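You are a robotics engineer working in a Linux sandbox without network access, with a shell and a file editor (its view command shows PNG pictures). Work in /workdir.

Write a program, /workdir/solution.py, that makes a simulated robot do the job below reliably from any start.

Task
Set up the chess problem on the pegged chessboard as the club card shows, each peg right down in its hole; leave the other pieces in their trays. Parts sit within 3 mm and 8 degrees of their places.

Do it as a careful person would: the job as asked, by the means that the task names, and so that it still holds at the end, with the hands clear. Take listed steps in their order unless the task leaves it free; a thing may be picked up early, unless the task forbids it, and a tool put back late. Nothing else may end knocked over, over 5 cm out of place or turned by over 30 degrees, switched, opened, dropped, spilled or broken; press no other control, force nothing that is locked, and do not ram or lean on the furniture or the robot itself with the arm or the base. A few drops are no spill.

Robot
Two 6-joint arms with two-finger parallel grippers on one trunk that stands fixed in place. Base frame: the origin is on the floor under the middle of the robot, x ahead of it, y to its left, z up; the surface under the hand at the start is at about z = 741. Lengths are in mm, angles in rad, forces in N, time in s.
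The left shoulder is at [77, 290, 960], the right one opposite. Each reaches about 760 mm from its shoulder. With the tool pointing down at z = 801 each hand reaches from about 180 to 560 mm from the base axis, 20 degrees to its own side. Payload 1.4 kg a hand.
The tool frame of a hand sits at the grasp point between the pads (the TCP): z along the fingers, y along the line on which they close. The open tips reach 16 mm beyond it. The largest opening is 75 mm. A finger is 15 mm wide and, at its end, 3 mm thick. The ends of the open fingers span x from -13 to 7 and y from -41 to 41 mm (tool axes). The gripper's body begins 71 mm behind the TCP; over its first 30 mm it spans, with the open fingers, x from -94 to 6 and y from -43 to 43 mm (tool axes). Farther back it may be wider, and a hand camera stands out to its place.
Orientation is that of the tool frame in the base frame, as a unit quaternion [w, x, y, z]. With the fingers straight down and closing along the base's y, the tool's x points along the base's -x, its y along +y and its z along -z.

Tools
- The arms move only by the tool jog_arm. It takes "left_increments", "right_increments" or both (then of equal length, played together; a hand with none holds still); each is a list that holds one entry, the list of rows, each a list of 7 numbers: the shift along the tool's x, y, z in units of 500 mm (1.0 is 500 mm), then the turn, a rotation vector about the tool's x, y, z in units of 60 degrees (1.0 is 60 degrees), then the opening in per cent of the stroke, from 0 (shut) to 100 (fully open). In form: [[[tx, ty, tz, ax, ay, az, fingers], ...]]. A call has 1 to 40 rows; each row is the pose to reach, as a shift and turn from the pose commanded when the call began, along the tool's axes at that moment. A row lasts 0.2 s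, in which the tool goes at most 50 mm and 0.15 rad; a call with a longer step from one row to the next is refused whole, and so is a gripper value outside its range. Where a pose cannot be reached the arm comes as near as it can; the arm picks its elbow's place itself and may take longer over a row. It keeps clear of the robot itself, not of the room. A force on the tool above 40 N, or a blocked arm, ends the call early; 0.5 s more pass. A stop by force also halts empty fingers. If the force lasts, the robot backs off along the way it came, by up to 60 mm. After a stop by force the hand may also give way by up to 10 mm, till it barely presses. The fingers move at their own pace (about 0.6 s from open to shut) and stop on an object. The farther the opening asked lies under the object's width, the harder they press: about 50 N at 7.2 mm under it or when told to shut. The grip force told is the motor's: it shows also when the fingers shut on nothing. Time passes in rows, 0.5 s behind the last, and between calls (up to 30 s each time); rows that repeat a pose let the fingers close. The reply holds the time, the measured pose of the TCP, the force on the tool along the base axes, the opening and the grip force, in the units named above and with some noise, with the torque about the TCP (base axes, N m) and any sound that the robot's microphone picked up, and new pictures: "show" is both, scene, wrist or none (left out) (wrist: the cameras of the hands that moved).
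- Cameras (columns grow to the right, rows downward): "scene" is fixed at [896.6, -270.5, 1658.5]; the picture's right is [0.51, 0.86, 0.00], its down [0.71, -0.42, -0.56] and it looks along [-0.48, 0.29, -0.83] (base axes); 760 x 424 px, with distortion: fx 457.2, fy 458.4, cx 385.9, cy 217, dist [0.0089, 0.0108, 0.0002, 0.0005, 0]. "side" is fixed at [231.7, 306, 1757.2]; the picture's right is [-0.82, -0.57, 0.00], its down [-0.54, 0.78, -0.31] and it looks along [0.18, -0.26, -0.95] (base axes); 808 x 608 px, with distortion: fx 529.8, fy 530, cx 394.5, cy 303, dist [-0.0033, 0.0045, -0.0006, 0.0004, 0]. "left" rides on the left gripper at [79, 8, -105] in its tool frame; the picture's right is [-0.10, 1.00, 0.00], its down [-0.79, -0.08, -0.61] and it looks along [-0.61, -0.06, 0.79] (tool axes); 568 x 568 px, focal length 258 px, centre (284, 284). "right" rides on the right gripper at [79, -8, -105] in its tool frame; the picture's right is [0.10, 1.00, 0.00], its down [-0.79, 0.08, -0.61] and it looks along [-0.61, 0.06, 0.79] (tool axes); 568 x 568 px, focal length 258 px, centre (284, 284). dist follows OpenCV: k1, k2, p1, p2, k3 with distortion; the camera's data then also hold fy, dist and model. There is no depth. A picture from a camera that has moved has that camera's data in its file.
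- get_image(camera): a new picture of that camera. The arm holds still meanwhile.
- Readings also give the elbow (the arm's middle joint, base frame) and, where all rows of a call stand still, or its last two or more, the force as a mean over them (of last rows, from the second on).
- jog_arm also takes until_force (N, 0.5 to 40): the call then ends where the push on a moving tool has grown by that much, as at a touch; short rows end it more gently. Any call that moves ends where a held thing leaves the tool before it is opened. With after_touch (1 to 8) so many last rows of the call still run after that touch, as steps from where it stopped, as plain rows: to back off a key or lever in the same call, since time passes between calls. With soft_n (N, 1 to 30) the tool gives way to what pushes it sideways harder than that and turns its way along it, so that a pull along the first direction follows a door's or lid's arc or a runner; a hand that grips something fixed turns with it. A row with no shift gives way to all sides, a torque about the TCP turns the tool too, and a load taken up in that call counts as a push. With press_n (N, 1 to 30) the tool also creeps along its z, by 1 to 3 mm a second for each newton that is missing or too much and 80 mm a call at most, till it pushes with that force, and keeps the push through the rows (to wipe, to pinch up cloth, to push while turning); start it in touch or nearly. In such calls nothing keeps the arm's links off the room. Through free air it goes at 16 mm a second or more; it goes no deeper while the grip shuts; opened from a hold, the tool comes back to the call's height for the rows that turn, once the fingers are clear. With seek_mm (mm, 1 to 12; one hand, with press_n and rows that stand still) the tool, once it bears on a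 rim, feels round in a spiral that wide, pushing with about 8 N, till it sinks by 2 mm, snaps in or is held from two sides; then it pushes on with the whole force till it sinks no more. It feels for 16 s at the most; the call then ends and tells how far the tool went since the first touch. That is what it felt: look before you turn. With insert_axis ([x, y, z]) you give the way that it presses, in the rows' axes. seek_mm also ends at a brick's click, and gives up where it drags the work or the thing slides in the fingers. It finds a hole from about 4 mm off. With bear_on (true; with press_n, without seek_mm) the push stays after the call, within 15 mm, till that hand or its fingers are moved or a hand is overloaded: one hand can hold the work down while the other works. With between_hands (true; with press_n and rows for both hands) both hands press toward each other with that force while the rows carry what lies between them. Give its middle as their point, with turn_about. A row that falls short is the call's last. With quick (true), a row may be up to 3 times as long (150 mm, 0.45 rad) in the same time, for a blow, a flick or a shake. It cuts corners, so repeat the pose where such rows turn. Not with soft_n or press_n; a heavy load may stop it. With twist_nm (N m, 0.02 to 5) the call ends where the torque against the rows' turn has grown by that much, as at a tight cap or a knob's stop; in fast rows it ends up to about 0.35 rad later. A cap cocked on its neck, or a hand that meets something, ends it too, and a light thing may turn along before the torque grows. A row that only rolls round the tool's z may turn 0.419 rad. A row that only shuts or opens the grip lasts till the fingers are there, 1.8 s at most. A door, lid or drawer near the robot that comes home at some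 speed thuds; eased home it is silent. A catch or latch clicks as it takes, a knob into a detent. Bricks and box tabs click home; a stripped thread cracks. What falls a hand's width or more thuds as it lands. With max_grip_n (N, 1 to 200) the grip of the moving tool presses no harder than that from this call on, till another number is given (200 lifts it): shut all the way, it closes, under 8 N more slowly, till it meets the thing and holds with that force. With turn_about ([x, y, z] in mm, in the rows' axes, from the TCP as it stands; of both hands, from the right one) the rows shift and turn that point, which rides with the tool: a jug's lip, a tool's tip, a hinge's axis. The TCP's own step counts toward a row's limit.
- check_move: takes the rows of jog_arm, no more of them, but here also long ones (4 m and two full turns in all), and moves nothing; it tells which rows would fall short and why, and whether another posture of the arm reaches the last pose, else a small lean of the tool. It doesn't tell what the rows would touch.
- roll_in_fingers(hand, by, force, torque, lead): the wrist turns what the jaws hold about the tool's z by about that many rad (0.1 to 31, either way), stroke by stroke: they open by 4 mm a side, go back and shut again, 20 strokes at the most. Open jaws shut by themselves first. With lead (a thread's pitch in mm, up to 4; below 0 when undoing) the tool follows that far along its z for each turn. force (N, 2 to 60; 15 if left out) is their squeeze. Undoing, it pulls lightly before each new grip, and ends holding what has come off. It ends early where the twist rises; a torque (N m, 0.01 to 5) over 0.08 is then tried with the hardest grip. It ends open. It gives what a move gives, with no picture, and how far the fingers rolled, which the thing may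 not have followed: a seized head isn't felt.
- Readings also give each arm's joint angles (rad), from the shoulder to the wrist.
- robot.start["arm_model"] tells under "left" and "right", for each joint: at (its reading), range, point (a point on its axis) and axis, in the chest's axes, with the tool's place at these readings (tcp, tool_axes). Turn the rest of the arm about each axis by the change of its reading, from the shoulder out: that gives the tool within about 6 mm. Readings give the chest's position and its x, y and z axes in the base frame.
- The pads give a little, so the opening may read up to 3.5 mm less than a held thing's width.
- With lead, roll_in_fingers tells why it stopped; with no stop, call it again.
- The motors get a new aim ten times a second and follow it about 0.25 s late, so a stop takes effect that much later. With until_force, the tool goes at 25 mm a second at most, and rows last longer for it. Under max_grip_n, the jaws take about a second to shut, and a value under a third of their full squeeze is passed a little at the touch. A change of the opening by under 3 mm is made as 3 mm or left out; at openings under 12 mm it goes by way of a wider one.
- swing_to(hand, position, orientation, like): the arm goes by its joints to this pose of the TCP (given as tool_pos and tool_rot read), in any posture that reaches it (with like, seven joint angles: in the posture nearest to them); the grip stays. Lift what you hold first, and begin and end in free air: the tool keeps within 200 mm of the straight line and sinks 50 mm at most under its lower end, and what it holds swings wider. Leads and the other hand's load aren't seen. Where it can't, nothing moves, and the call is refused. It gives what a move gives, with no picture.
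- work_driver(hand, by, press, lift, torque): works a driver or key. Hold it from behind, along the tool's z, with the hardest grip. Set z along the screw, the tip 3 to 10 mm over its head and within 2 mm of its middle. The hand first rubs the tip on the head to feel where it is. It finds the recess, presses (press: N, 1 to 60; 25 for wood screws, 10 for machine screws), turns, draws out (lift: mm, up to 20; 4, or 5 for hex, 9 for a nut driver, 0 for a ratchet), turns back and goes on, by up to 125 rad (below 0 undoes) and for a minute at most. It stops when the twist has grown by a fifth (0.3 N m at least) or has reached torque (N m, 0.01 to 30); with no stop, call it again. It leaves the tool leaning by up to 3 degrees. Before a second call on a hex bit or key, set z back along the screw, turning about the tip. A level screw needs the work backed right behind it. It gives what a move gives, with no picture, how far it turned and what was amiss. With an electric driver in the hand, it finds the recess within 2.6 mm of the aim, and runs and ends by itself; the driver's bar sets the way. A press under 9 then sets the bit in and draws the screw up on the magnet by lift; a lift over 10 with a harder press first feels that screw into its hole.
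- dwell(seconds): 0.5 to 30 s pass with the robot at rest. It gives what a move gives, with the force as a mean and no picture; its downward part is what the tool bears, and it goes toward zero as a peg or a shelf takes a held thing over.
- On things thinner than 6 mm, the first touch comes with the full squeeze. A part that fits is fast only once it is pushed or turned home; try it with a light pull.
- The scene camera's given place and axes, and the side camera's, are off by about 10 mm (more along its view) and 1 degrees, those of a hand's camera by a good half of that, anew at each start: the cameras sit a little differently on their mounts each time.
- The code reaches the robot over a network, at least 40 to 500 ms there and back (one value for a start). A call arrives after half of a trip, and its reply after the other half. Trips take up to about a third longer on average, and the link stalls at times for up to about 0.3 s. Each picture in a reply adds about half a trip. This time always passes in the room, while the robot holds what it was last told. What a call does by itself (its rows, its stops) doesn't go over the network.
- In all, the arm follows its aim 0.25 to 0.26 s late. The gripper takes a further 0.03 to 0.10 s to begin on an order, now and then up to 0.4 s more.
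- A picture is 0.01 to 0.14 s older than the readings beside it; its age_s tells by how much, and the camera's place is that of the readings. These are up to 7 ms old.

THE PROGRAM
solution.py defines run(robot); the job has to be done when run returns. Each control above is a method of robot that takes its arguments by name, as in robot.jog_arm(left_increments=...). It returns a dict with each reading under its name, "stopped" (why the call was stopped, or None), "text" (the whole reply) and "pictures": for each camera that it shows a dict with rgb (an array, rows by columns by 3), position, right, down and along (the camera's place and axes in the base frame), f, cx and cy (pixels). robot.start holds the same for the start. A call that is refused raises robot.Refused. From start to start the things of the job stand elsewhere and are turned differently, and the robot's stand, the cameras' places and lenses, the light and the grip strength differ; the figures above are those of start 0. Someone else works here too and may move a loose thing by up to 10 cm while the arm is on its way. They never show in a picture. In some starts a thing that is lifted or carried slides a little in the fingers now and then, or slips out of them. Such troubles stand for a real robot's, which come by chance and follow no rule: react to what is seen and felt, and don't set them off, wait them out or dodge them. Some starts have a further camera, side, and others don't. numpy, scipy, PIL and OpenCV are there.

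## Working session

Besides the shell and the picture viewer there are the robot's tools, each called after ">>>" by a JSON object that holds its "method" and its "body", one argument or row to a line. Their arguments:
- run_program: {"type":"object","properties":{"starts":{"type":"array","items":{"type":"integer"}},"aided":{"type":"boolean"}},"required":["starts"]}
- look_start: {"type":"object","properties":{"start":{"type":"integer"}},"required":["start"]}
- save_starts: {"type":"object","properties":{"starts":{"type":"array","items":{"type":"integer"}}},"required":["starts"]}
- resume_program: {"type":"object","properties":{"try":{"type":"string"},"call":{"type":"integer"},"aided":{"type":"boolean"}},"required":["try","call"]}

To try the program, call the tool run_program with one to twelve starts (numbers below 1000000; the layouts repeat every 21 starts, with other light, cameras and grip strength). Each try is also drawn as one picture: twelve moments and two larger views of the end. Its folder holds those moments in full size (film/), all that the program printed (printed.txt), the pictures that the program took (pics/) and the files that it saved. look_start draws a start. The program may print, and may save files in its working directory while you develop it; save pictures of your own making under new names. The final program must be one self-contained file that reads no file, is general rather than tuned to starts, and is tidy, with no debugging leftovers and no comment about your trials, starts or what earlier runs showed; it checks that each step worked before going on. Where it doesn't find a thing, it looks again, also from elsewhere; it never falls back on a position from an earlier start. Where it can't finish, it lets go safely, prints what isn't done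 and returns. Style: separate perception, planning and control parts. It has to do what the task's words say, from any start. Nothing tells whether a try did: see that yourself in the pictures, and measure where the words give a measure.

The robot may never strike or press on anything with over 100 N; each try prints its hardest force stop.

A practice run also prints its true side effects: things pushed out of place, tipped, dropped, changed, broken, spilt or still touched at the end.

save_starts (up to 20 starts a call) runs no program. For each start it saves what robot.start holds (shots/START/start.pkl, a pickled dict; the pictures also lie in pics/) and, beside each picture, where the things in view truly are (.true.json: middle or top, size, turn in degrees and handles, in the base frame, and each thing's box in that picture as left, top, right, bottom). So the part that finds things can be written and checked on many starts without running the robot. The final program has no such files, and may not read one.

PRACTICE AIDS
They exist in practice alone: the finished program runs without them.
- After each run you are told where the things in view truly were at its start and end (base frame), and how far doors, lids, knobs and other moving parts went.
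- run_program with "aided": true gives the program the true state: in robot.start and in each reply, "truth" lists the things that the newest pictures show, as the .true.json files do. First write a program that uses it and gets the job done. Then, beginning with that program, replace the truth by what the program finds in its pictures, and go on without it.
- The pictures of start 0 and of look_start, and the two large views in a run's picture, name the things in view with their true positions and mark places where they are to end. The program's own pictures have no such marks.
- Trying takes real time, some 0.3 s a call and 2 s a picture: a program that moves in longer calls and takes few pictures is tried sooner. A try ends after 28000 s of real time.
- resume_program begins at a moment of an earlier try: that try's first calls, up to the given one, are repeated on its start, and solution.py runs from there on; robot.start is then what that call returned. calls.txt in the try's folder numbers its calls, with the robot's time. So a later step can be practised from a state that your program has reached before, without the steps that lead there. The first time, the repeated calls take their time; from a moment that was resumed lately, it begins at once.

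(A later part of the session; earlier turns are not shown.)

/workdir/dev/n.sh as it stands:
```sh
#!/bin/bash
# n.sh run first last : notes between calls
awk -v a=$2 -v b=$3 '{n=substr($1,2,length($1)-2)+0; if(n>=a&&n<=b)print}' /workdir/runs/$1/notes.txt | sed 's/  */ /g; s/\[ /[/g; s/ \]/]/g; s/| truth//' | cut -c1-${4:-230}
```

```bash
cd /workdir/dev && export OMP_NUM_THREADS=1 OPENBLAS_NUM_THREADS=1 && ./n.sh 021_start2 310 440 200; cat cl.py fit.py show.py; python cl.py 021_start2 330 362
```

```text
[310] held 0.82/0.82 open 11.0 pivot [-2.6 -0.1 4.4] gamma 25 out 0 dtip [-0.3 -0.3 -0.9] tilt 2  d[1.9 -0.8 -0.8] tilt 2 @310
[312] held 0.54/0.55/0.51/0.56/0.41/0.60 open 11.0 pivot [-8.6 -1. -1.5] gamma -14 out 0 dtip [-27.8 -0.9 -3.7] tilt 43 tip [10. -16.7 53.5]  d[6.3 -10.2 11.] tilt 4 @312
[317] held 0.30/0.49/0.51/0.38/0.52/0.46 open 11.0 pivot [-2.9 0.2 5.8] gamma 25 out 1 dtip [27.2 1. 5.2] tilt 39 tip [-7.1 -28.8 18.9]  d[9.4 2.2 -0.9] tilt 39 @317
[318] over [611.6 104. 798.7] tilt 34 head 19 roll -9
[325] locate l set False [0. 0. 0. 0. 0. 0.]
[326] held 0.68/0.69 open 11.0 pivot [-2.2 -0.2 3.6] gamma 25 out -0 dtip [0.9 0.3 -2.2] tilt 13 tip [-1.6 0.3 5.3]  d[2.1 -0.2 0.4] tilt 13 @326
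[331] locate l set False [0. 0. 0. 0. 0. 0.]
[332] held 0.71/0.73 open 11.0 pivot [-1.3 -0.2 2.4] gamma 23 out -0 dtip [-0. -0. -0.8] tilt 14 tip [-0.5 0.2 3.1]  d[0.5 -0.5 0.2] tilt 13 @332
[336] held 0.78/0.80 open 11.0 pivot [-0.4 -0. 1.5] gamma 21 out -0 dtip [-0.4 0. -0.3] tilt 17 tip [1.1 0.1 -3.3]  d[0.2 0.3 0.5] tilt 13 @336
[336] stand up
[347] locate l set False [0. 0. 0. 0. 0. 0.]
[348] held 0.64/0.69 open 11.0 pivot [0.3 -0.1 0.8] gamma 19 out -1 dtip [-1.2 -2.3 0.1] tilt 12 tip [1.5 -1.3 -5.]  d[-0.2 -1.2 1.2] tilt 8 @348
[348] stand up
[359] locate l set False [0. 0. 0. 0. 0. 0.]
[360] held 0.60/0.65 open 11.0 pivot [-1.6 -0.2 3.3] gamma 23 out -1 dtip [-2.8 -2.3 3.] tilt 7 tip [4.2 -1. -7.2]  d[2.6 0.1 0.3] tilt 5 @360
[360] ENTER FAILED
[362] locate l set True [-4.3 2.7 -2.7 0.1 0.4 -0.4]
[363] locate r set False [0. 0. 0. 0. 0. 0.]
[363] held 0.64/0.66 open 11.0 pivot [-1. -0.1 2.5] gamma 22 out 0 dtip [-0.2 -0.6 -0.5] tilt 9 tip [2.2 -0.6 -4.7]  d[-0. -0.3 0.8] tilt 5 @363
[370] locate r set False [0. 0. 0. 0. 0. 0.]
[370] held 0.63/0.64 open 11.0 pivot [-2.1 -0.1 3.4] gamma 24 out 0 dtip [0.5 -0.1 0.3] tilt 14 tip [-0. 0.4 5.7]  d[1.3 0. -0.2] tilt 13 @370
[375] locate r set False [0. 0. 0. 0. 0. 0.]
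[375] held 0.70/0.71 open 11.0 pivot [-1.7 -0.1 3.] gamma 23 out 0 dtip [-0.2 -0.1 -0.1] tilt 15 tip [2. -0.3 -4.5]  d[0.9 0.3 0.5] tilt 13 @375
[375] stand up
[386] locate r set False [0. 0. 0. 0. 0. 0.]
[386] held 0.45/0.60/0.43/0.60/0.36/0.60 open 11.0 pivot [-1.2 -0.7 7.7] gamma 14 out -0 dtip [-6.1 -3.3 7.2] tilt 20 tip [9.7 0.4 -6.2]  d[4.5 0.2 0.3] tilt 9 @386
[386] ENTER FAILED
[389] locate r set False [0. 0. 0. 0. 0. 0.]
[389] held 0.57/0.68 open 11.0 pivot [-2.4 -0.3 4.1] gamma 25 out 0 dtip [4.6 0.2 -5.7] tilt 13 tip [10.1 -4.8 4.6]  d[1.6 0.1 -0.2] tilt 12 @389
[396] locate r set False [0. 0. 0. 0. 0. 0.]
[396] held 0.63/0.62/0.54/0.58/0.47/0.56 open 11.0 pivot [-2.7 -0.2 4.3] gamma 26 out 0 dtip [0.2 -0. 0.] tilt 13 tip [-0.6 -0.6 2.1]  d[1.1 -0.1 -0.7] tilt 12 @396
[403] locate r set False [0. 0. 0. 0. 0. 0.]
[403] held 0.59/0.60/0.54/0.57/0.41/0.59 open 11.0 pivot [-2.9 -0. 4.6] gamma 26 out 1 dtip [0.2 -0.2 -0.] tilt 12 tip [-1.9 -0.5 0.2]  d[2.1 0.4 -0.5] tilt 12 @403
[407] locate r set False [0. 0. 0. 0. 0. 0.]
[407] held 0.65/0.67 open 11.0 pivot [-2.5 -0.2 4.1] gamma 25 out 0 dtip [-0.3 0.2 -0.1] tilt 13 tip [0.4 -0.1 3.2]  d[1. -0.5 -0.7] tilt 13 @407
[413] locate r set False [0. 0. 0. 0. 0. 0.]
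[413] held 0.67/0.68 open 11.0 pivot [-2.1 -0.1 3.6] gamma 24 out 1 dtip [-0.3 -0.2 -0.2] tilt 15 tip [2.3 -0.3 -4.4]  d[1.3 -0.6 -0.4] tilt 13 @413
[413] stand up
[421] locate r set False [0. 0. 0. 0. 0. 0.]
[421] held 0.54/0.66 open 11.0 pivot [-2. -0.4 3.4] gamma 24 out -0 dtip [-0.9 -4.7 0.6] tilt 11 tip [2.3 -0.6 -4.7]  d[0.3 -0.7 -0.4] tilt 11 @421
[421] stand up
[429] locate r set False [0. 0. 0. 0. 0. 0.]
[429] held 0.65/0.71 open 11.0 pivot [-1.9 -0.2 3.4] gamma 24 out -0 dtip [-1.9 -2. 1.1] tilt 10 tip [2.4 -0.5 -7.1]  d[0.7 0. 0.2] tilt 8 @429
[429] stand up
[436] ENTER FAILED
[439] locate r set False [0. 0. 0. 0. 0. 0.]
[439] held 0.29/0.64 open 11.0 pivot [-2.9 -0.7 4.3] gamma 27 out -1 dtip [-9.7 -8.1 8.7] tilt 11 tip [9.4 -5.2 3.5]  d[1.5 -0. -0.2] tilt 13 @439
"cl.py run first last: calls"
from lib import *
R=records(sys.argv[1])
for r in R:
    if r['kind']=='call' and int(sys.argv[2])<=r['call']<=int(sys.argv[3]) and r['name']=='jog_arm':
        h=[k for k in r['kw'] if 'incr' in k][0].split('_')[0];rows=np.array(r['kw'][h+'_increments'][0]);T=rd(r['reply'],h);q=r['reply']
        print(r['call'],h[0],len(rows),'cmd',(T[:3,:3]@rows[-1,:3]*500).round(1),'at',T[:3,3],f"t{-np.arcsin(T[2,0])/DEG:.0f} h{bearing(-T[:3,0])/DEG:.0f}",'F',np.round(q[h+'_contact_force']),'w',q[h+'_grip_width'],q['stopped'] or '')
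"fit.py run first last [half]: crops of the fits"
from lib import *
run=sys.argv[1];R=records(run);V={v.n:v for v in views_of(R)};best={}
for r in R:
    if r['kind']=='fit' and int(sys.argv[2])<=r['call']<=int(sys.argv[3]) and r['agree']>best.get(r['call'],{'agree':-9})['agree']:best[r['call']]=r
a=[];b=[]
for r in best.values():
    p=Piece(r['piece'][0],SHAPES[r['piece'][1]],r['piece'][2])
    for n in r['views']:
        im=crop(V[n],p.middle,half=float(sys.argv[4]) if len(sys.argv)>4 else 42,size=210);cv2.putText(im,f"{n}{V[n].hand[0]} {r['agree']:.2f}",(3,14),0,.5,(255,255,0),1);a.append(im);b.append(crop(V[n],p.middle,[p],half=float(sys.argv[4]) if len(sys.argv)>4 else 42,size=210))
a,b=a[:7],b[:7];save('fit.png',grid(a+b,len(a)))
"show.py run [first last] : all views, with fitted pieces"
from lib import *
run=sys.argv[1];R=records(run);V=views_of(R)
if len(sys.argv)>2:V=[v for v in V if int(sys.argv[2])<=v.n<=int(sys.argv[3])]
ims=[]
for v in V:
    im=gam(v.rgb).copy()
    for r in R:
        if r['kind']=='fit' and v.n in r['views']:
            p=Piece(r['piece'][0],SHAPES[r['piece'][1]],r['piece'][2])
            for a in v.project(p.outline(v)[0])[::2]:cv2.circle(im,tuple(a.round().astype(int).tolist()),1,(0,255,0),-1)
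    cv2.putText(im,f'{v.n} {v.hand[0]} {v.tag}',(5,25),0,.9,(255,255,0),2);ims.append(im)
n=min(5,int(np.ceil(np.sqrt(len(ims)*1.3))));s=min(568,1500//n);save('show.png',grid(ims,n,(s,s)))
330 l 2 cmd [-0.7 -0.1 -0.1] at [593.5 117.2 819.5] t37 h22 F [ 1. -0.  1.] w 11.0 
333 l 4 cmd [ 1.1  0.  -4.4] at [594.5 118.3 815.8] t37 h22 F [-1.  1.  0.] w 11.0 
334 l 4 cmd [ 0.2 -0.1 -4.1] at [595.7 118.1 811.9] t37 h22 F [-4. -0.  1.] w 11.0 
337 l 3 cmd [0. 0. 0.] at [595.7 118.1 811.9] t37 h22 F [-4.  1.  1.] w 11.0 
338 l 3 cmd [ 2.3 -2.2  0.3] at [595.9 115.6 810.4] t36 h22 F [-5.  2.  1.] w 11.0 
339 l 3 cmd [ 2.6 -0.2  2.4] at [596.8 116.2 812.5] t36 h21 F [-5.  1. -0.] w 11.0 
340 l 2 cmd [ 2.  -0.8  0.3] at [597.1 116.  812.6] t36 h21 F [-6.  2.  0.] w 11.0 
341 l 4 cmd [ 5.3 -3.   0.6] at [597.8 115.2 810.8] t35 h21 F [-7.  3.  2.] w 11.0 
342 l 3 cmd [ 4.9 -2.3  2. ] at [599.  115.2 810.7] t34 h20 F [-8.  2.  1.] w 11.0 
343 l 3 cmd [ 4.2 -2.   1.7] at [599.8 114.7 810.7] t33 h20 F [-9.  3.  1.] w 11.0 
344 l 2 cmd [ 0.1  0.1 -1.1] at [599.8 115.3 810.8] t33 h20 F [-5.  1.  1.] w 11.0 
345 l 2 cmd [-0.  -0.2 -1.3] at [599.9 115.3 810.5] t33 h19 F [-8.  3.  2.] w 11.0 
346 l 2 cmd [-0.1 -0.2 -1. ] at [599.6 115.  809.6] t33 h19 F [-8.  3.  2.] w 11.0 
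349 l 3 cmd [0. 0. 0.] at [599.6 115.  809.5] t33 h19 F [-7.  2.  2.] w 11.0 
350 l 2 cmd [ 1.9 -0.1  1.9] at [600.  114.8 809.7] t33 h19 F [-10.   3.   1.] w 11.0 
351 l 2 cmd [1.7 0.1 1.6] at [600.7 115.4 810. ] t33 h19 F [-11.   4.  -0.] w 11.0 
352 l 2 cmd [ 0.9 -0.5  1.2] at [600.9 114.9 810. ] t32 h19 F [-10.   2.   1.] w 11.0 
353 l 3 cmd [ 3.6 -1.7  1.4] at [601.2 114.4 810. ] t32 h19 F [-12.   4.   1.] w 11.0 
354 l 3 cmd [ 3.8 -1.   1.3] at [601.9 113.7 809.7] t31 h18 F [-11.   5.   0.] w 11.0 
355 l 3 cmd [ 3.5 -0.3  1.4] at [603.6 114.6 810.9] t31 h18 F [-12.   4.  -2.] w 11.0 
356 l 3 cmd [ 0.2  0.3 -3. ] at [603.3 114.2 809.6] t31 h18 F [-13.   5.   3.] w 11.0 
357 l 2 cmd [ 0.4  0.2 -1.7] at [603.4 114.7 809.1] t31 h18 F [-12.   3.   4.] w 11.0 
358 l 2 cmd [ 0.2 -0.1 -1.3] at [603.7 114.6 808. ] t31 h18 F [-9.  3.  4.] w 11.0 
361 l 6 cmd [-1.  -1.2 12.1] at [605.5 112.9 813.3] t31 h18 F [-6.  2. -4.] w 11.0 
```

```bash
cd /workdir/dev && export OMP_NUM_THREADS=1 OPENBLAS_NUM_THREADS=1 && python show.py 021_start2 310 336; python fit.py 021_start2 332 362; cat ../src/c_camera.py
```

```text
# ======================================================================================
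# Perception: pictures, and where the hand cameras truly are.
# ======================================================================================

def sample(image, pixels):
    """The image's values at pixel positions, interpolated."""
    flat = np.asarray(pixels, np.float32).reshape(-1, 2)
    width = min(max(len(flat), 1), 4096)
    padded = np.concatenate([flat, np.zeros((width - len(flat) % width, 2), np.float32)])
    values = cv2.remap(image, padded.reshape(-1, width, 2), None, cv2.INTER_LINEAR)
    return values.reshape((-1,) + image.shape[2:])[:len(flat)].reshape(pixels.shape[:-1] + image.shape[2:])


def find_steps(image, pixels, normals, reach):
    """How far along each normal, within reach pixels, the image rises most (or, if it has
    colours, changes most), and by how much."""
    along = np.arange(-np.ceil(reach) - 1.5, np.ceil(reach) + 1.6, 0.5)
    profile = sample(image, pixels[:, None] + along[:, None] * normals[:, None])
    rise, along = profile[:, 4:] - profile[:, :-4], along[2:-2]
    rise = norm(rise) if rise.ndim == 3 else rise
    best = 1 + np.argmax((rise * (1 - 0.4 * (along / along[-1])**2))[:, 1:-1], axis=1)
    before, peak, after = (rise[np.arange(len(best)), best + k] for k in (-1, 0, 1))
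    fraction = 0.5 * (before - after) / np.minimum(before - 2 * peak + after, -1e-6)
    return along[best] + 0.5 * np.clip(fraction, -1, 1), np.maximum(peak, 0)


def line_points(starts, ends, spacing):
    """Points spread over line segments, the direction at each, and its segment's number."""
    counts = np.maximum(1, np.round(norm(ends - starts) / spacing)).astype(int)
    which = np.repeat(np.arange(len(counts)), counts)
    share = (np.arange(len(which)) - (np.cumsum(counts) - counts)[which] + 0.5) / counts[which]
    return starts[which] + share[:, None] * (ends - starts)[which], unit(ends - starts)[which], which


class View:
    """One picture of a hand camera, with the best estimate of the tool's pose at that moment."""

    def __init__(self, picture, hand, reading, opening, tool, mount):
        self.rgb = np.asarray(picture["rgb"], np.uint8)
        self.focal = float(picture["f"])
        self.centre = np.array([picture["cx"], picture["cy"]], float) - 0.5
        self.hand, self.reading, self.opening = hand, reading, opening
        self.tool, self.mount = tool, mount
        self.located, self.evidence = False, None

    @property
    def camera(self):
        return self.tool @ self.mount

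    @property
    def eye(self):
        return self.camera[:3, 3]

    @cached_property
    def colour(self):
        return self.rgb.astype(np.float32)

    @cached_property
    def grey(self):
        return np.ascontiguousarray(self.colour[..., 1])

    @cached_property
    def unmasked(self):
        """Nonzero where neither the picture's border nor the camera's own gripper is."""
        outline = self.project(out_of(self.tool, gripper_outline(self.hand, self.opening)))
        height, width = self.rgb.shape[:2]
        corners = [[width / 2 + SIDE[self.hand] * width * k, height + 150] for k in (0.5, -0.5)]
        mask = np.ones((height, width), np.uint8)
        cv2.fillPoly(mask, [np.round(np.vstack([outline, corners])).astype(np.int32)], 0)
        mask[:2] = mask[-2:] = mask[:, :2] = mask[:, -2:] = 0
        return cv2.erode(mask, cv2.getStructuringElement(cv2.MORPH_ELLIPSE, (7, 7)))

    def block(self, balls):
        """Masks what lies behind some balls."""
        depths = into(self.camera, balls[:, :3])[:, 2]
        balls = balls[depths > balls[:, 3] + 5]
        for rim in self.project(balls[:, None, :3] + balls[:, None, 3:] * BALL_CORNERS):
            cv2.fillConvexPoly(self.unmasked, cv2.convexHull(np.round(rim).astype(np.int32)), 0)

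    def project(self, points):
        local = into(self.camera, points)
        return np.clip(self.centre + self.focal * local[..., :2] / np.maximum(local[..., 2:], 1e-3), -3e3, 3e3)

    def rays(self, pixels):
        flat = (pixels - self.centre) / self.focal
        return unit(np.concatenate([flat, np.ones_like(flat[..., :1])], -1) @ self.camera[:3, :3].T)

    def shows(self, points):
        return sample(self.unmasked, self.project(points)) > 0

    def edge_geometry(self, points, tangents):
        """For points on edges: their pixels, the normals in the picture (to the left of the
        tangents), and how many pixels along its normal each point goes per mm of its shift."""
        pixels = self.project(points)
        normals = unit(self.project(points + 0.1 * tangents) - pixels)[:, ::-1] * [1, -1]
        return pixels, normals, self.sensitivity(points, normals)

    def sensitivity(self, points, normals):
        camera = self.camera
        local = into(camera, points)
        depth = np.maximum(local[:, 2:], 1.0)
        slope = np.c_[normals, -np.sum(normals * local[:, :2], 1, keepdims=True) / depth]
        return (slope * self.focal / depth) @ camera[:3, :3].T

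    def from_above(self, image, xs, ys, height):
        """The image laid onto a level plane (rows along x, columns along y), and where it holds."""
        pixels = self.project(lattice(xs, ys, [height])).reshape(len(xs), len(ys), 2)
        return sample(image, pixels), sample(self.unmasked, pixels) > 0


def twist_rows(points, sensitivity, pivot):
    """Pixels per unit of a twist of the points about a pivot."""
    return np.c_[sensitivity, np.cross(points - pivot, sensitivity)]


def measure_mount(views):
    """The camera's pose in the tool frame, from the outline of its own open gripper. The
    mean of several pictures keeps that outline sharp and smears the background."""
    first = views[0]
    mean = np.mean([np.minimum(view.colour.mean(2), 130) for view in views], 0).astype(np.float32)
    outline = gripper_outline(first.hand, first.opening)
    points, tangents, _ = line_points(outline[GRIPPER_EDGES], outline[GRIPPER_EDGES + 1], 2.0)
    tangents = tangents * SIDE[first.hand]
    probe = View({"rgb": first.rgb, "f": first.focal, "cx": first.centre[0] + 0.5, "cy": first.centre[1] + 0.5},
                 first.hand, None, first.opening, np.eye(4), first.mount)
    for blur, step, count in ((4.0, 2.5, 11), (1.5, 1.0, 3)):
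        smooth = cv2.GaussianBlur(np.log(mean + 10), (0, 0), blur)
        shifts = lattice(*[np.arange(-count, count + 1) * step] * 3)
        normals = probe.edge_geometry(points, tangents)[1][::2] * blur
        pixels = probe.project(points[None, ::2] - shifts[:, None])
        contrast = np.clip(sample(smooth, pixels + normals) - sample(smooth, pixels - normals), -0.1, 0.3)
        probe.mount = shifted(probe.mount, shifts[contrast.mean(1).argmax()])
    stiffness = np.array([1e-3] * 3 + [(0.7 * DEG)**-2] * 3)
    for reach in (6, 4, 3, 2, 2, 2):
        pixels, normals, sensitivity = probe.edge_geometry(points, tangents)
        miss, rise = find_steps(mean, pixels, normals, reach)
        rows = -twist_rows(points, sensitivity, probe.eye)
        weight = np.clip(rise / 15, 0, 1) / (1 + (5 * miss / reach)**2) / 0.5**2
        pull = stiffness * twist_between(probe.mount, first.mount)
        probe.mount = twisted(probe.mount, np.linalg.solve(
            rows.T @ (rows * weight[:, None]) + np.diag(stiffness), rows.T @ (weight * miss) + pull))
    return probe.mount if np.mean((np.abs(miss) < 1) & (rise > 3)) > 0.7 else None


class ArmErrors:
    """How a tool truly lies beside its reading: a Gaussian process over the arm's postures,
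    which learns from every picture that shows the board or a tray."""

    SMOOTH = np.array([6.0] * 3 + [1.2 * DEG] * 3)**2
    LOCAL = np.array([1.0] * 3 + [0.2 * DEG] * 3)**2
    PLAY = np.array([0.5] * 3 + [0.1 * DEG] * 3)**2
    JOINT_OFFSET = 2.5 * DEG
    MEMORY = 110

    def __init__(self, hand):
        self.hand, self.readings, self.errors, self.noises = hand, [], [], []
        self.known = self.factor = self.weights = None

    def _describe(self, readings):
        readings = readings.reshape(-1, 4, 4)
        places, axes, _ = arm_chain(self.hand, joints_for(self.hand, readings)[0])
        effects = np.concatenate([np.cross(axes, readings[:, None, :3, 3] - places), axes], -1)
        where = np.c_[readings[:, :3, 3] / 450, readings[:, :3, 2] / 1.8, readings[:, :3, 0] / 3.5]
        return where, effects.transpose(0, 2, 1).reshape(-1, 6) * self.JOINT_OFFSET

    def _covariance(self, a, b):
        apart = np.sum((a[0][:, None] - b[0][None])**2, -1)
        return (a[1] @ b[1].T + np.kron(np.exp(-apart / 2), np.diag(self.SMOOTH))
                + np.kron(np.exp(-8 * apart), np.diag(self.LOCAL)))

    def learn(self, reading, tool, noise):
        if len(self.readings) == self.MEMORY:
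            apart = norm(self.known[0][:, None] - self.known[0][None]) + 1e3 * np.tri(self.MEMORY)
            for record in (self.readings, self.errors, self.noises):
                del record[apart.min(1).argmin()]
        self.readings.append(reading)
        self.errors.append(twist_between(reading, tool))
        self.noises.append(noise + np.diag(self.PLAY))
        self.known = self._describe(np.array(self.readings))
        covariance = self._covariance(self.known, self.known)
        for k, block in enumerate(self.noises):
            covariance[6 * k:6 * k + 6, 6 * k:6 * k + 6] += block
        self.factor = cho_factor(covariance)
        self.weights = cho_solve(self.factor, np.ravel(self.errors))

    def error(self, readings):
        if not self.readings:
            return np.zeros(readings.shape[:-2] + (6,))
        where, effects = self._describe(readings)
        apart = np.sum((where[:, None] - self.known[0][None])**2, -1)
        weights = self.weights.reshape(-1, 6)
        error = ((effects @ (self.known[1].T @ self.weights)).reshape(-1, 6)
                 + np.exp(-apart / 2) @ weights * self.SMOOTH + np.exp(-8 * apart) @ weights * self.LOCAL
                 + np.exp(-20 * apart[:, -1:]) * weights[-1] * self.PLAY)
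        return error.reshape(readings.shape[:-2] + (6,))

    def doubt(self, reading):
        here = self._describe(reading)
        covariance = self._covariance(here, here) + np.diag(self.PLAY)
        if self.readings:
            shared = self._covariance(here, self.known)
            covariance -= shared @ cho_solve(self.factor, shared.T)
        return covariance

    def true_pose(self, reading):
        return twisted(reading, self.error(reading))

    def reading_for(self, tool):
        reading = tool
        for _ in range(3):
            reading = twisted(tool, -self.error(reading))
        return reading


@dataclass
class Sighting:
    """Known points measured in a picture: each is seen on the line through `pixels` that
    lies across `normals`."""
    points: np.ndarray
    pixels: np.ndarray
    normals: np.ndarray
    weights: np.ndarray

    @classmethod
    def of_points(cls, points, pixels, accuracy):
        return cls(np.repeat(points, 2, 0).reshape(-1, 3), np.repeat(pixels, 2, 0).reshape(-1, 2),
                   np.tile(np.eye(2), (len(points), 1)), np.full(2 * len(points), accuracy**-2.0))

    def __add__(self, other):
        return Sighting(*(np.concatenate(pair) for pair in zip(vars(self).values(), vars(other).values())))

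    def misses(self, view):
        return np.sum((self.pixels - view.project(self.points)) * self.normals, 1)

    def agreeing(self, view):
        return np.exp(-self.misses(view)**2) * (self.weights > 0)


def adjust_view(view, sighting, expected, doubt, tolerance):
    """Moves the view's tool pose to where the sighting and the expected pose agree best.
    Returns what the sighting alone tells: an information matrix and its pull on the pose."""
    stiffness = np.linalg.inv(doubt)
    for slack in (4, 2, 1, 1):
        miss = sighting.misses(view)
        rows = -twist_rows(sighting.points, view.sensitivity(sighting.points, sighting.normals), view.tool[:3, 3])
        weight = sighting.weights / (1 + (miss / (slack * tolerance))**2)**2
        information, pull = rows.T @ (rows * weight[:, None]), rows.T @ (weight * miss)
        step = np.linalg.solve(information + stiffness, pull + stiffness @ twist_between(view.tool, expected))
        view.tool = twisted(view.tool, step)
    return information, pull - information @ step
```

View /workdir/v/show.png

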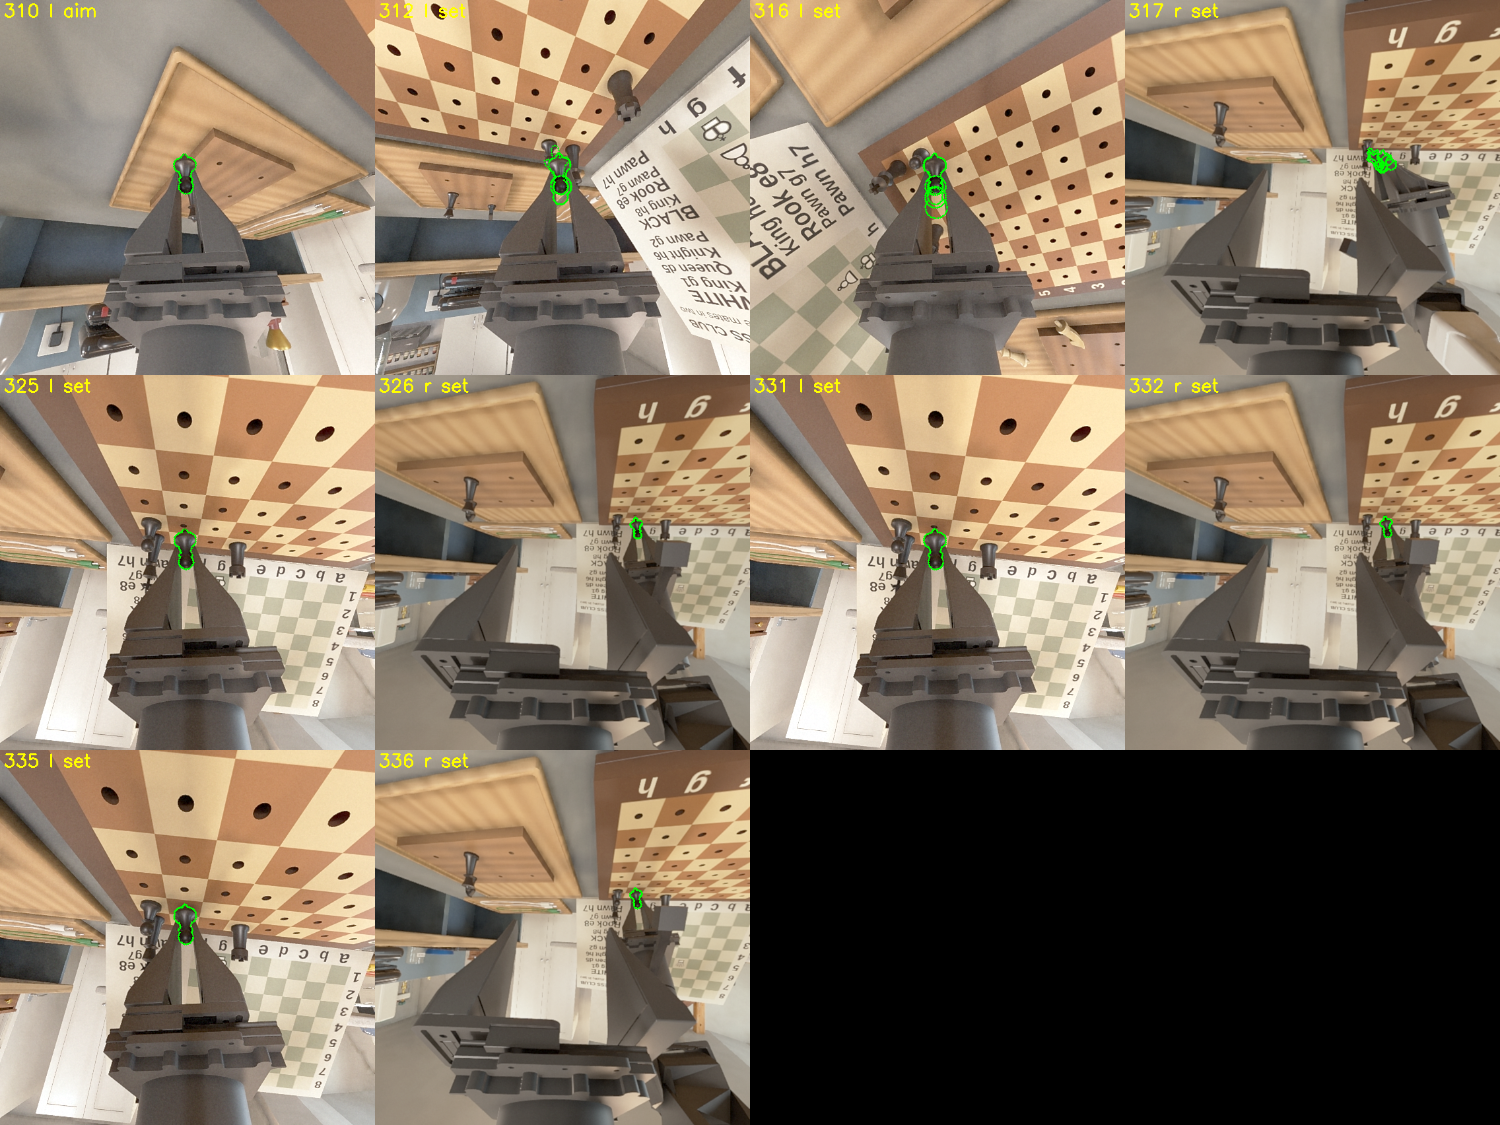

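View /workdir/v/fit.png

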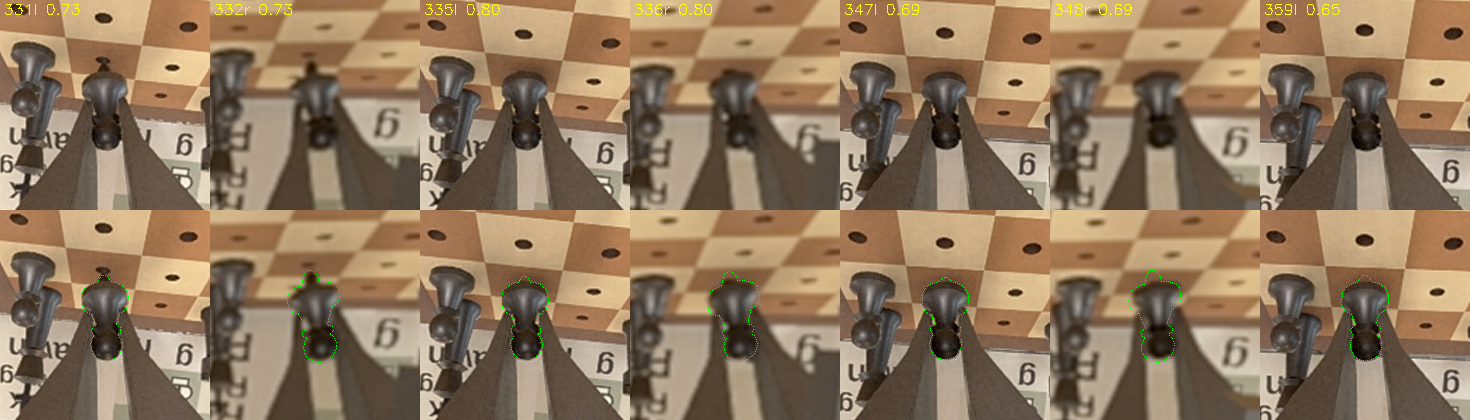

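```bash
cd /workdir/dev && sed -n 1,400p ../src/d_furniture.py
```

```text
# ======================================================================================
# Perception: the board and the trays.
# ======================================================================================

def checker_crossings(image, valid, radius, least_contrast):
    """The (row, column) places where four squares of a checker pattern meet, strongest first."""
    span = np.arange(-radius - 1, radius + 2)
    offsets = span[:, None] + 1j * span[None]
    ring = np.exp(-(np.abs(offsets) - radius)**2)

    def harmonic(order):
        kernel = ring * np.exp(1j * order * np.angle(offsets)) / ring.sum()
        return np.hypot(cv2.filter2D(image, -1, kernel.real), cv2.filter2D(image, -1, kernel.imag))

    response = (harmonic(2) - 1.5 * harmonic(1)) * ndimage.binary_erosion(valid, iterations=radius)
    response = cv2.GaussianBlur(response, (0, 0), 0.7)
    peaks = np.argwhere((response == ndimage.maximum_filter(response, 2 * radius + 1))
                        & (response > least_contrast / 6))
    return peaks[np.argsort(-response[tuple(peaks.T)])].astype(float)


def warp(homography, points):
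    return cv2.perspectiveTransform(np.asarray(points, float).reshape(-1, 1, 2), homography).reshape(np.shape(points))


def grow_grid(crossings, pitch):
    """The largest regular grid of about that pitch among points: its places and grid numbers."""
    best = np.zeros((0, 2)), np.zeros((0, 2))
    for seed in crossings[:30]:
        steps = [step for step in crossings - seed if 0.72 * pitch < norm(step) < 1.28 * pitch]
        pairs = [(a, b) for a in steps for b in steps if a[0] * b[1] - a[1] * b[0] > 0.9 * norm(a) * norm(b)]
        if not pairs:
            continue
        mapping = np.linalg.inv(np.vstack([np.c_[pairs[0][0], pairs[0][1], seed], UP]))
        for extent in (1, 2, 3, 4, 6, 6):
            numbers = warp(mapping, crossings)
            fits = (norm(numbers - np.round(numbers)) < 0.18) & (np.abs(numbers).max(1) < extent + 0.5)
            mapping = cv2.findHomography(crossings[fits], np.round(numbers[fits]))[0] if fits.sum() > 5 else None
            if mapping is None:
                break
        if mapping is not None and fits.sum() > len(best[0]):
            best = crossings[fits], np.round(numbers[fits])
    return best


def inner_corners(crossings, pitch):
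    """The inner corners of a chessboard among crossings and, if enough of them are there to tell
    which they are, their grid numbers from 0 to 6."""
    places, numbers = grow_grid(crossings, pitch)
    windows = np.abs(numbers - lattice(range(-6, 7), range(-6, 7))[:, None, :2]).max(-1) <= 3
    second, first = windows[np.argsort(windows.sum(1))[-2:]]
    if first.sum() < max(30, second.sum() + 2):
        return places[first], None
    return places[first], numbers[first] - numbers[first].min(0)


def camera_from_points(view, points, pixels):
    """The camera's pose in the frame of some coplanar points that it sees."""
    _, turn, shift = cv2.solvePnP(points, (pixels - view.centre) / view.focal, np.eye(3), None,
                                  flags=cv2.SOLVEPNP_SQPNP)
    return inverse(pose(rotation(turn.ravel()), shift.ravel()))


def set_level(frame):
    return pose(about(UP, bearing(frame[:3, 0])), [*frame[:2, 3], TABLE])


class Board:
    """The chessboard: x runs from file a to file h, y from rank 1 to rank 8."""

    def __init__(self, frame):
        self.frame = frame

    @property
    def away(self):
        """The direction along the board's edges that leads away from the robot."""
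        return max(DICE @ self.frame[:3, :3].T, key=lambda way: way[0])

    def hole(self, square):
        file, rank = ord(square[0]) - ord("a"), int(square[1]) - 1
        return out_of(self.frame, [(file - 3.5) * SQUARE, (rank - 3.5) * SQUARE, BOARD_TOP])

    @staticmethod
    def search(view):
        """The board's frame if the picture shows enough of it, else None."""
        xs, ys, top = np.arange(200, 900, 2.0), np.arange(-500, 600, 2.0), TABLE + BOARD_TOP
        crossings = checker_crossings(*view.from_above(np.log(view.grey + 10), xs, ys, top), 4, 0.36)
        places, numbers = inner_corners(crossings, SQUARE / 2)
        if numbers is None:
            return None
        places = np.c_[xs[0] + 2 * places[:, 0], ys[0] + 2 * places[:, 1], np.full(len(places), top)]
        points = np.c_[(numbers - 3) * SQUARE, np.full(len(places), BOARD_TOP)]
        frame = view.camera @ inverse(camera_from_points(view, points, view.project(places)))
        turns = [frame @ pose(about(UP, k * np.pi / 2)) for k in range(4)]
        diagonal = [[k + 9, k, BOARD_TOP] for k in (np.arange(8) - 3.5) * SQUARE]
        shades = [np.median(sample(view.grey, view.project(out_of(turn, diagonal)))) for turn in turns[:2]]
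        turns = turns[int(np.argmin(shades))::2]
        lettering = [Board._lettering(view, turn) / max(shades) for turn in turns]
        if not np.all(np.isfinite(lettering)) or abs(lettering[0] - lettering[1]) < 0.15:
            return None
        return turns[int(np.argmax(lettering))]

    @staticmethod
    def _lettering(view, frame):
        """How much light print the two borders that should bear the letters and numbers show."""
        strip = lattice(np.arange(-110, 111), np.arange(-134, -125), [BOARD_TOP])
        points = out_of(frame, np.vstack([strip, strip[:, [1, 0, 2]]]))
        shades = sample(view.grey, view.project(points))[view.shows(points)]
        return np.ptp(np.percentile(shades, [40, 94])) if len(shades) > len(points) / 3 else np.nan

    def sight(self, view, reach):
        """Finds the squares' corners within reach mm of where the view's pose expects them."""
        half = 12 + int(2 * min(reach, 12))
        span = np.arange(-half, half + 1) / 2
        patch = lattice(span, span).reshape(len(span), len(span), 3)
        ramp = np.clip(np.arange(-12, 13) / 2, -1, 1)
        template = np.outer(ramp, ramp).astype(np.float32)
        points, pixels, strays = [], [], 0
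        for i, j in itertools.product(range(-4, 5), repeat=2):
            corner = np.array([i * SQUARE, j * SQUARE, BOARD_TOP])
            place = out_of(self.frame, corner)
            if not view.shows(place + lattice([-4, 4], [-4, 4])).all() or unit(view.eye - place)[2] < 0.17:
                continue
            image = sample(view.grey, view.project(out_of(self.frame, corner + patch)))
            match = cv2.matchTemplate(image, template * (1 if (i + j) % 2 else -1), cv2.TM_CCOEFF_NORMED)
            row, column = np.unravel_index(match.argmax(), match.shape)
            if match[row, column] < 0.9:
                continue
            if max(abs(i), abs(j)) == 4:
                strays += 1
                continue
            found = cv2.cornerSubPix(cv2.GaussianBlur(image, (0, 0), 1.2), np.float32([[column + 12, row + 12]]),
                                     (8, 8), (-1, -1), (3, 15, 0.02))[0]
            points.append(place)
            pixels.append(view.project(out_of(self.frame, corner + [*(found[::-1] - half) / 2, 0])))
        return Sighting.of_points(*(([], []) if strays > 1 else (points, pixels)), 0.25)


def rectangle(middle, half, height=0.0):
    """The corners of a level rectangle, anticlockwise."""
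    return np.c_[middle + half * np.array([[-1, -1], [1, -1], [1, 1], [-1, 1]]), np.full(4, height)]


def behind_box(eye, points, low, high):
    """Which points a box hides from an eye; all in the box's frame."""
    way = eye - points
    way = np.where(np.abs(way) < 1e-6, 1e-6, way)
    a, b = (low - points) / way, (high - points) / way
    return np.maximum(np.minimum(a, b).max(-1), 0) < np.minimum(np.maximum(a, b).min(-1), 1)


class Tray:
    """A shallow wooden tray with a rack of six holes."""

    def __init__(self, frame):
        self.frame = frame

    @classmethod
    def search(cls, views, board):
        """The trays, two at the most, that the pictures show beside the board."""
        step, half = 5.0, 46
        xs, ys = np.arange(100, 1000, step), board.frame[1, 3] + np.arange(-750, 750, step)
        off_board = np.abs(into(board.frame, lattice(xs, ys))[:, :2]).max(1).reshape(len(xs), -1) - BOARD_HALF
        total, count = np.zeros((2, len(xs), len(ys)))
        for view in views:
            image, valid = view.from_above(cv2.GaussianBlur(view.colour, (0, 0), 1), xs, ys, TABLE + TRAY_FLOOR)
            valid &= off_board > 12
            warmth = np.log((image[..., 0] + 8) / (image[..., 2] + 8))
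            plain = np.percentile(warmth[valid & (off_board < 60)], 30)
            total += np.clip((warmth - plain - 0.2) / 0.08, -1, 1) * valid
            count += valid
        evidence = (total / np.maximum(count, 1)).astype(np.float32)
        span, headings, matches = np.arange(-half, half + 1) * step, np.arange(0, 180, 2) * DEG, []
        for heading in headings:
            beyond = (np.abs(lattice(span, span) @ about(UP, heading))[:, :2] - TRAY_HALF).max(1)
            inner, outer = beyond < 0, (beyond > 0) & (beyond < 22)
            template = (inner / inner.sum() - outer / outer.sum()).reshape(len(span), -1) / 2
            matches.append(cv2.matchTemplate(evidence, template.astype(np.float32), cv2.TM_CCORR))
        matches, trays = np.array(matches), []
        while len(trays) < 2 and matches.max() > 0.45:
            best, row, column = np.unravel_index(matches.argmax(), matches.shape)
            apart = np.abs(np.indices(matches.shape[1:]).T - [row, column]).max(-1).T
            crosswise, guesses = np.cos(2 * (headings - headings[best])) < 0, []
            for turns in (~crosswise, crosswise):
                turn, row, column = np.unravel_index(np.argmax(matches * (apart < 14) * turns[:, None, None]), matches.shape)
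                frames = [pose(about(UP, headings[turn] + flip), [xs[row + half], ys[column + half], TABLE])
                          for flip in (0, np.pi)]
                guesses.append(cls(min(frames, key=lambda frame: cls._rack_hue(views, frame))))
            agreements = [guess.fit(views) for guess in guesses]
            if max(agreements) > 0.5:
                trays.append(guesses[np.argmax(agreements)])
            matches[:, apart < half] = 0
        return trays

    @staticmethod
    def _rack_hue(views, frame):
        """Green over red where the rack should be; the rack's wood is redder than the floor's."""
        strip = out_of(frame, lattice(np.arange(-70, 71, 4), np.arange(-80, -49, 4), [RACK_TOP]))
        colours = np.vstack([sample(view.colour, view.project(strip))[view.shows(strip)] for view in views]) + 1
        return np.median(colours[:, 1] / colours[:, 0]) if len(colours) else 1.0

    def fit(self, views):
        """Shifts and turns the tray onto its edges in pictures of known pose; tells how well it fits."""
        for reach in (14, 8, 5, 2, 2):
            sightings = [self.sight(view, reach) for view in views]
            rows = np.vstack([twist_rows(s.points, view.sensitivity(s.points, s.normals), self.frame[:3, 3])
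                              for view, s in zip(views, sightings)]) * [1, 1, 0, 0, 0, 1]
            miss = np.concatenate([s.misses(view) for view, s in zip(views, sightings)])
            weight = np.concatenate([s.weights for s in sightings]) / (1 + (3 * miss / reach)**2)
            self.frame = twisted(self.frame, np.linalg.solve(rows.T @ (rows * weight[:, None]) + 1e-2 * np.eye(6),
                                                             rows.T @ (weight * miss)))
        agreeing = np.concatenate([s.agreeing(view) for view, s in zip(views, sightings)])
        return agreeing.sum() / max(len(agreeing), 200)

    def hides(self, eye, points, margin=0.0):
        """Which points lie behind the rack or the rim."""
        eye, points = into(self.frame, eye), into(self.frame, points)
        hidden = np.zeros(points.shape[:-1], bool)
        for low, high in TRAY_BOXES[1:]:
            hidden |= behind_box(eye, points, low - margin, high + margin)
        return hidden

    def _outline(self, view, middle, half, foot, top):
        """Points and tangents along a box's outline: the foot of its near sides, else their top."""
        corners = rectangle(middle, half)
        ahead = unit(np.roll(corners, -1, 0) - corners)
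        points, tangents, _ = line_points(corners + 8 * ahead, np.roll(corners, -1, 0) - 8 * ahead, 6.0)
        near = np.sum(np.cross(tangents, UP) * (into(self.frame, view.eye) - points), 1) > 0
        points[:, 2] = np.where(near, foot, top)
        return out_of(self.frame, points), tangents @ self.frame[:3, :3].T, near

    def sight(self, view, reach):
        """Finds the tray's outline, the rack's edges and its empty holes within about reach mm."""
        around = out_of(self.frame, line_points(rectangle(0, TRAY_HALF + 14),
                                                np.roll(rectangle(0, TRAY_HALF + 14), 1, 0), 10.0)[0])
        table = sample(view.colour, view.project(around[view.shows(around)])) + 1
        cast = np.percentile(table[:, 0] / table[:, 2], 30) if len(table) else 1.0
        wood = np.maximum(view.colour[..., 0] - np.float32(cast) * view.colour[..., 2], -3)
        points, tangents, _ = self._outline(view, 0, TRAY_HALF, 3.0, RIM_TOP)
        sighting = self._sight_edges(view, wood, points, tangents, reach, 1.2)
        sighting += self._sight_holes(view, min(reach, 20))
        if reach <= 5:
            points, tangents, near = self._outline(view, RACK_MIDDLE, RACK_HALF, RACK_TOP - 0.4, RACK_TOP)
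            sighting += self._sight_edges(view, view.grey, points[near], tangents[near], reach, 1.2)
        return sighting

    def _sight_edges(self, view, image, points, tangents, reach, accuracy):
        keep = view.shows(points) & ~self.hides(view.eye, points, -0.5) & (unit(view.eye - points)[:, 2] > 0.3)
        points = points[keep]
        pixels, normals, sensitivity = view.edge_geometry(points, tangents[keep])
        scale = np.median(norm(sensitivity)) if len(points) else 1.0
        miss, rise = find_steps(cv2.GaussianBlur(image, (0, 0), 0.9), pixels, normals, max(2.0, reach * scale))
        pixels = pixels + miss[:, None] * normals
        weights = np.clip((rise - 3) / 10, 0, 1) * (sample(view.unmasked, pixels) > 0)
        return Sighting(points, pixels, normals, weights / accuracy**2)

    def _sight_holes(self, view, reach):
        half = 11 + int(2 * reach)
        span = np.arange(-half, half + 1) / 2
        patch = lattice(span, span).reshape(len(span), len(span), 3)
        disc = np.arange(-11, 12) / 2
        template = np.clip(np.hypot(disc[:, None], disc) - HOLE_RADIUS + 0.5, 0, 1).astype(np.float32)
        points, pixels = [], []
        for hole in out_of(self.frame, RACK_HOLES):
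            if not view.shows(hole + lattice([-5, 5], [-5, 5])).all():
                continue
            match = cv2.matchTemplate(sample(view.grey, view.project(hole + patch)), template, cv2.TM_CCOEFF_NORMED)
            if match.max() > 0.82:
                middle = np.array(ndimage.center_of_mass(np.maximum(match - match.max() + 0.12, 0)))
                points.append(hole)
                pixels.append(view.project(hole + [*(middle + 11 - half) / 2, 0]))
        return Sighting.of_points(points, pixels, 0.4)


def register(view, landmarks, doubt):
    """Corrects the view's pose by the board or trays, chiefly the first of them. Returns the tool
    pose that the picture alone tells and its covariance, or None if they don't fit."""
    expected, best, most = view.tool, None, 9
    for reaches in ((6, 4, 2), (14, 8, 5, 3, 2), (28, 14, 8, 5, 3, 2)):
        view.tool = expected
        for reach in reaches:
            sighting = landmarks[0].sight(view, reach)
            for further in (landmark.sight(view, reach) for landmark in landmarks[1:]):
                sighting += replace(further, weights=further.weights * 0.1)
            information, pull = adjust_view(view, sighting, expected, doubt * reaches[0] / 2, 0.6 * reach)
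        agreeing = sighting.agreeing(view)
        if agreeing.sum() > most and agreeing.mean() > 0.6:
            best, most = (view.tool, information, pull), agreeing.sum() + 3
            if agreeing.sum() > 30 and agreeing.mean() > 0.85:
                break
    if best is None:
        view.tool = expected
        return None
    view.tool, information, pull = best
    covariance = np.linalg.inv(information + np.diag(np.array([50.0] * 3 + [0.2] * 3)**-2))
    return twisted(view.tool, covariance @ pull), covariance
```

```bash
cd /workdir/dev && awk '/^class Tracker/,/^class Study|^def [a-z_]*\(.*\):$/' ../src/e_pieces.py | head -120; grep -n "^class\|^def" ../src/e_pieces.py
```

```text
class Tracker:
    """Follows a piece whose pose is nearly known by its edges alone, whatever lies behind it."""

    STEPS = np.arange(-20, 20.1, 0.5)
    TRIALS = np.vstack([np.zeros(6), np.random.default_rng(0).normal(size=(600, 6))])
    STIFFNESS, GOOD_FIT, SURE_FIT = 0.002, 0.47, 0.63
    # How far a piece may be from where it is expected: along, then about three axes.
    AT_REST = np.array([2.0, 2.0, 1.2, 1.5 * DEG, 1.5 * DEG, 3 * DEG])
    GRIPPED = np.array([2.5, 1.0, 2.5, 3 * DEG, 6 * DEG, 3 * DEG])
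    IN_HOLE = np.array([1.0, 1.0, 2.4, 3 * DEG, 3 * DEG, 15 * DEG])

    def __init__(self, scene, views, piece):
        self.scene, self.free = scene, {}
        for view in views:
            taken = np.zeros_like(view.unmasked)
            for other in scene.pieces:
                if norm(other.middle - view.eye) < norm(piece.middle - view.eye) - 5:
                    other.paint(view, taken, 1)
            self.free[view] = view.unmasked * (1 - cv2.dilate(taken, np.ones((5, 5), np.uint8)))

    def _across_outline(self, piece, pivot):
        """Rows for the piece's twist about a pivot, and the strength of edges across its outline."""
        rows, strengths = [], []
        for view, free in self.free.items():
            points, tangents = piece.outline(view)
            keep = (sample(free, view.project(points)) > 0) & ~self.scene.hides(view.eye, points)
            pixels, normals, sensitivity = view.edge_geometry(points[keep], tangents[keep])
            pixels = pixels[:, None] + self.STEPS[:, None] * normals[:, None]
            rise = sample(view.colour, pixels + normals[:, None]) - sample(view.colour, pixels - normals[:, None])
            if piece.colour == "black":
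                rise = np.maximum(rise, -0.2 * rise)
            rows.append(twist_rows(points[keep], sensitivity, pivot))
            strengths.append(np.maximum(norm(rise) - 4, 0) * sample(free, pixels))
        return np.vstack(rows), np.vstack(strengths)

    def _improve(self, piece, pivot, ways, change, scatters):
        """Improves a change of pose: by trials of some scatters or, for none, by least squares."""
        for scatter in scatters:
            rows, strengths = self._across_outline(piece.moved(ways @ change, pivot), pivot + ways[:3] @ change)
            rows = rows @ ways
            if len(rows) < 15:
                return 0.0, change
            if scatter:
                trials = scatter * self.TRIALS
                worth = ndimage.gaussian_filter1d(strengths / (strengths + 15), 1 + 3 * scatter)
                steps = np.clip(2 * (trials @ rows.T - self.STEPS[0]) + 0.5, 0, len(self.STEPS) - 1).astype(int)
                scores = worth[np.arange(len(rows)), steps].mean(1) - self.STIFFNESS * norm(change + trials)**2
                change = change + trials[scores.argmax()]
            else:
                nearby = strengths * np.exp(-(self.STEPS / 1.8)**4)
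                peaks = np.maximum(nearby - 0.7 * nearby.max(1, keepdims=True), 1e-6)
                miss, strength = peaks @ self.STEPS / peaks.sum(1), np.minimum(nearby.max(1) / 14, 1)
                weighted = rows.T * strength / (1 + (miss / 0.8)**2)
                change = change + np.linalg.solve(weighted @ rows + 8 * np.eye(6), 1.3 * weighted @ miss - 4 * change)
        return np.sum(strength * np.exp(-(miss / 0.8)**2)) / (len(miss) + 10) - self.STIFFNESS * change @ change, change

    def follow(self, piece, pivot, axes, spreads):
        """The piece as it is seen, and the share of its outline that lies on edges. It may have
        shifted along and turned about some axes through a pivot, each by about its spread."""
        ways = np.kron(np.eye(2), axes) * spreads
        if piece.shape.round:
            ways[3:] -= np.outer(piece.axis, piece.axis) @ ways[3:]
        ranked = [(0.0, change) for change in self.TRIALS]
        for count, scatters in ((24, (0.6, 0.25, 0, 0)), (6, (0.5, 0.2, 0.1, 0, 0)), (2, (0.2, 0.05, 0, 0, 0, 0))):
            ranked = sorted((self._improve(piece, pivot, ways, change, scatters) for _, change in ranked[:count]),
                            key=lambda entry: -entry[0])
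        agreement, change = ranked[0]
        return piece.moved(ways @ change, pivot), agreement

    def follow_held(self, piece, pivot, tool_axes, doubt):
        """The same for a piece in the fingers, which may have swung far round their closing line."""
        spreads = self.GRIPPED * (1 if piece.shape.round else np.array([1, 1.5, 1, 2.5, 1, 2.5]))
        best, most = piece, -np.inf
        for swing, factor in ((0, doubt), (0, 2.0), (20, 1.2), (-20, 1.2), (40, 1.2), (-40, 1.2)):
            if swing == 0 or most < self.SURE_FIT:
                swung = piece.moved(np.r_[0, 0, 0, swing * DEG * tool_axes[:, 1]], pivot)
                seen, agreement = self.follow(swung, pivot, tool_axes, factor * spreads)
                if agreement - 0.001 * abs(swing) > most:
                    best, most = seen, agreement - 0.001 * abs(swing)
        return best, most
14:def surfaces(view, scene):
41:def backdrop(view, scene):
54:def evidence_in(view, scene):
66:class Piece:
137:def standing_in(piece, hole):
142:class Study:
284:class Tracker:
```

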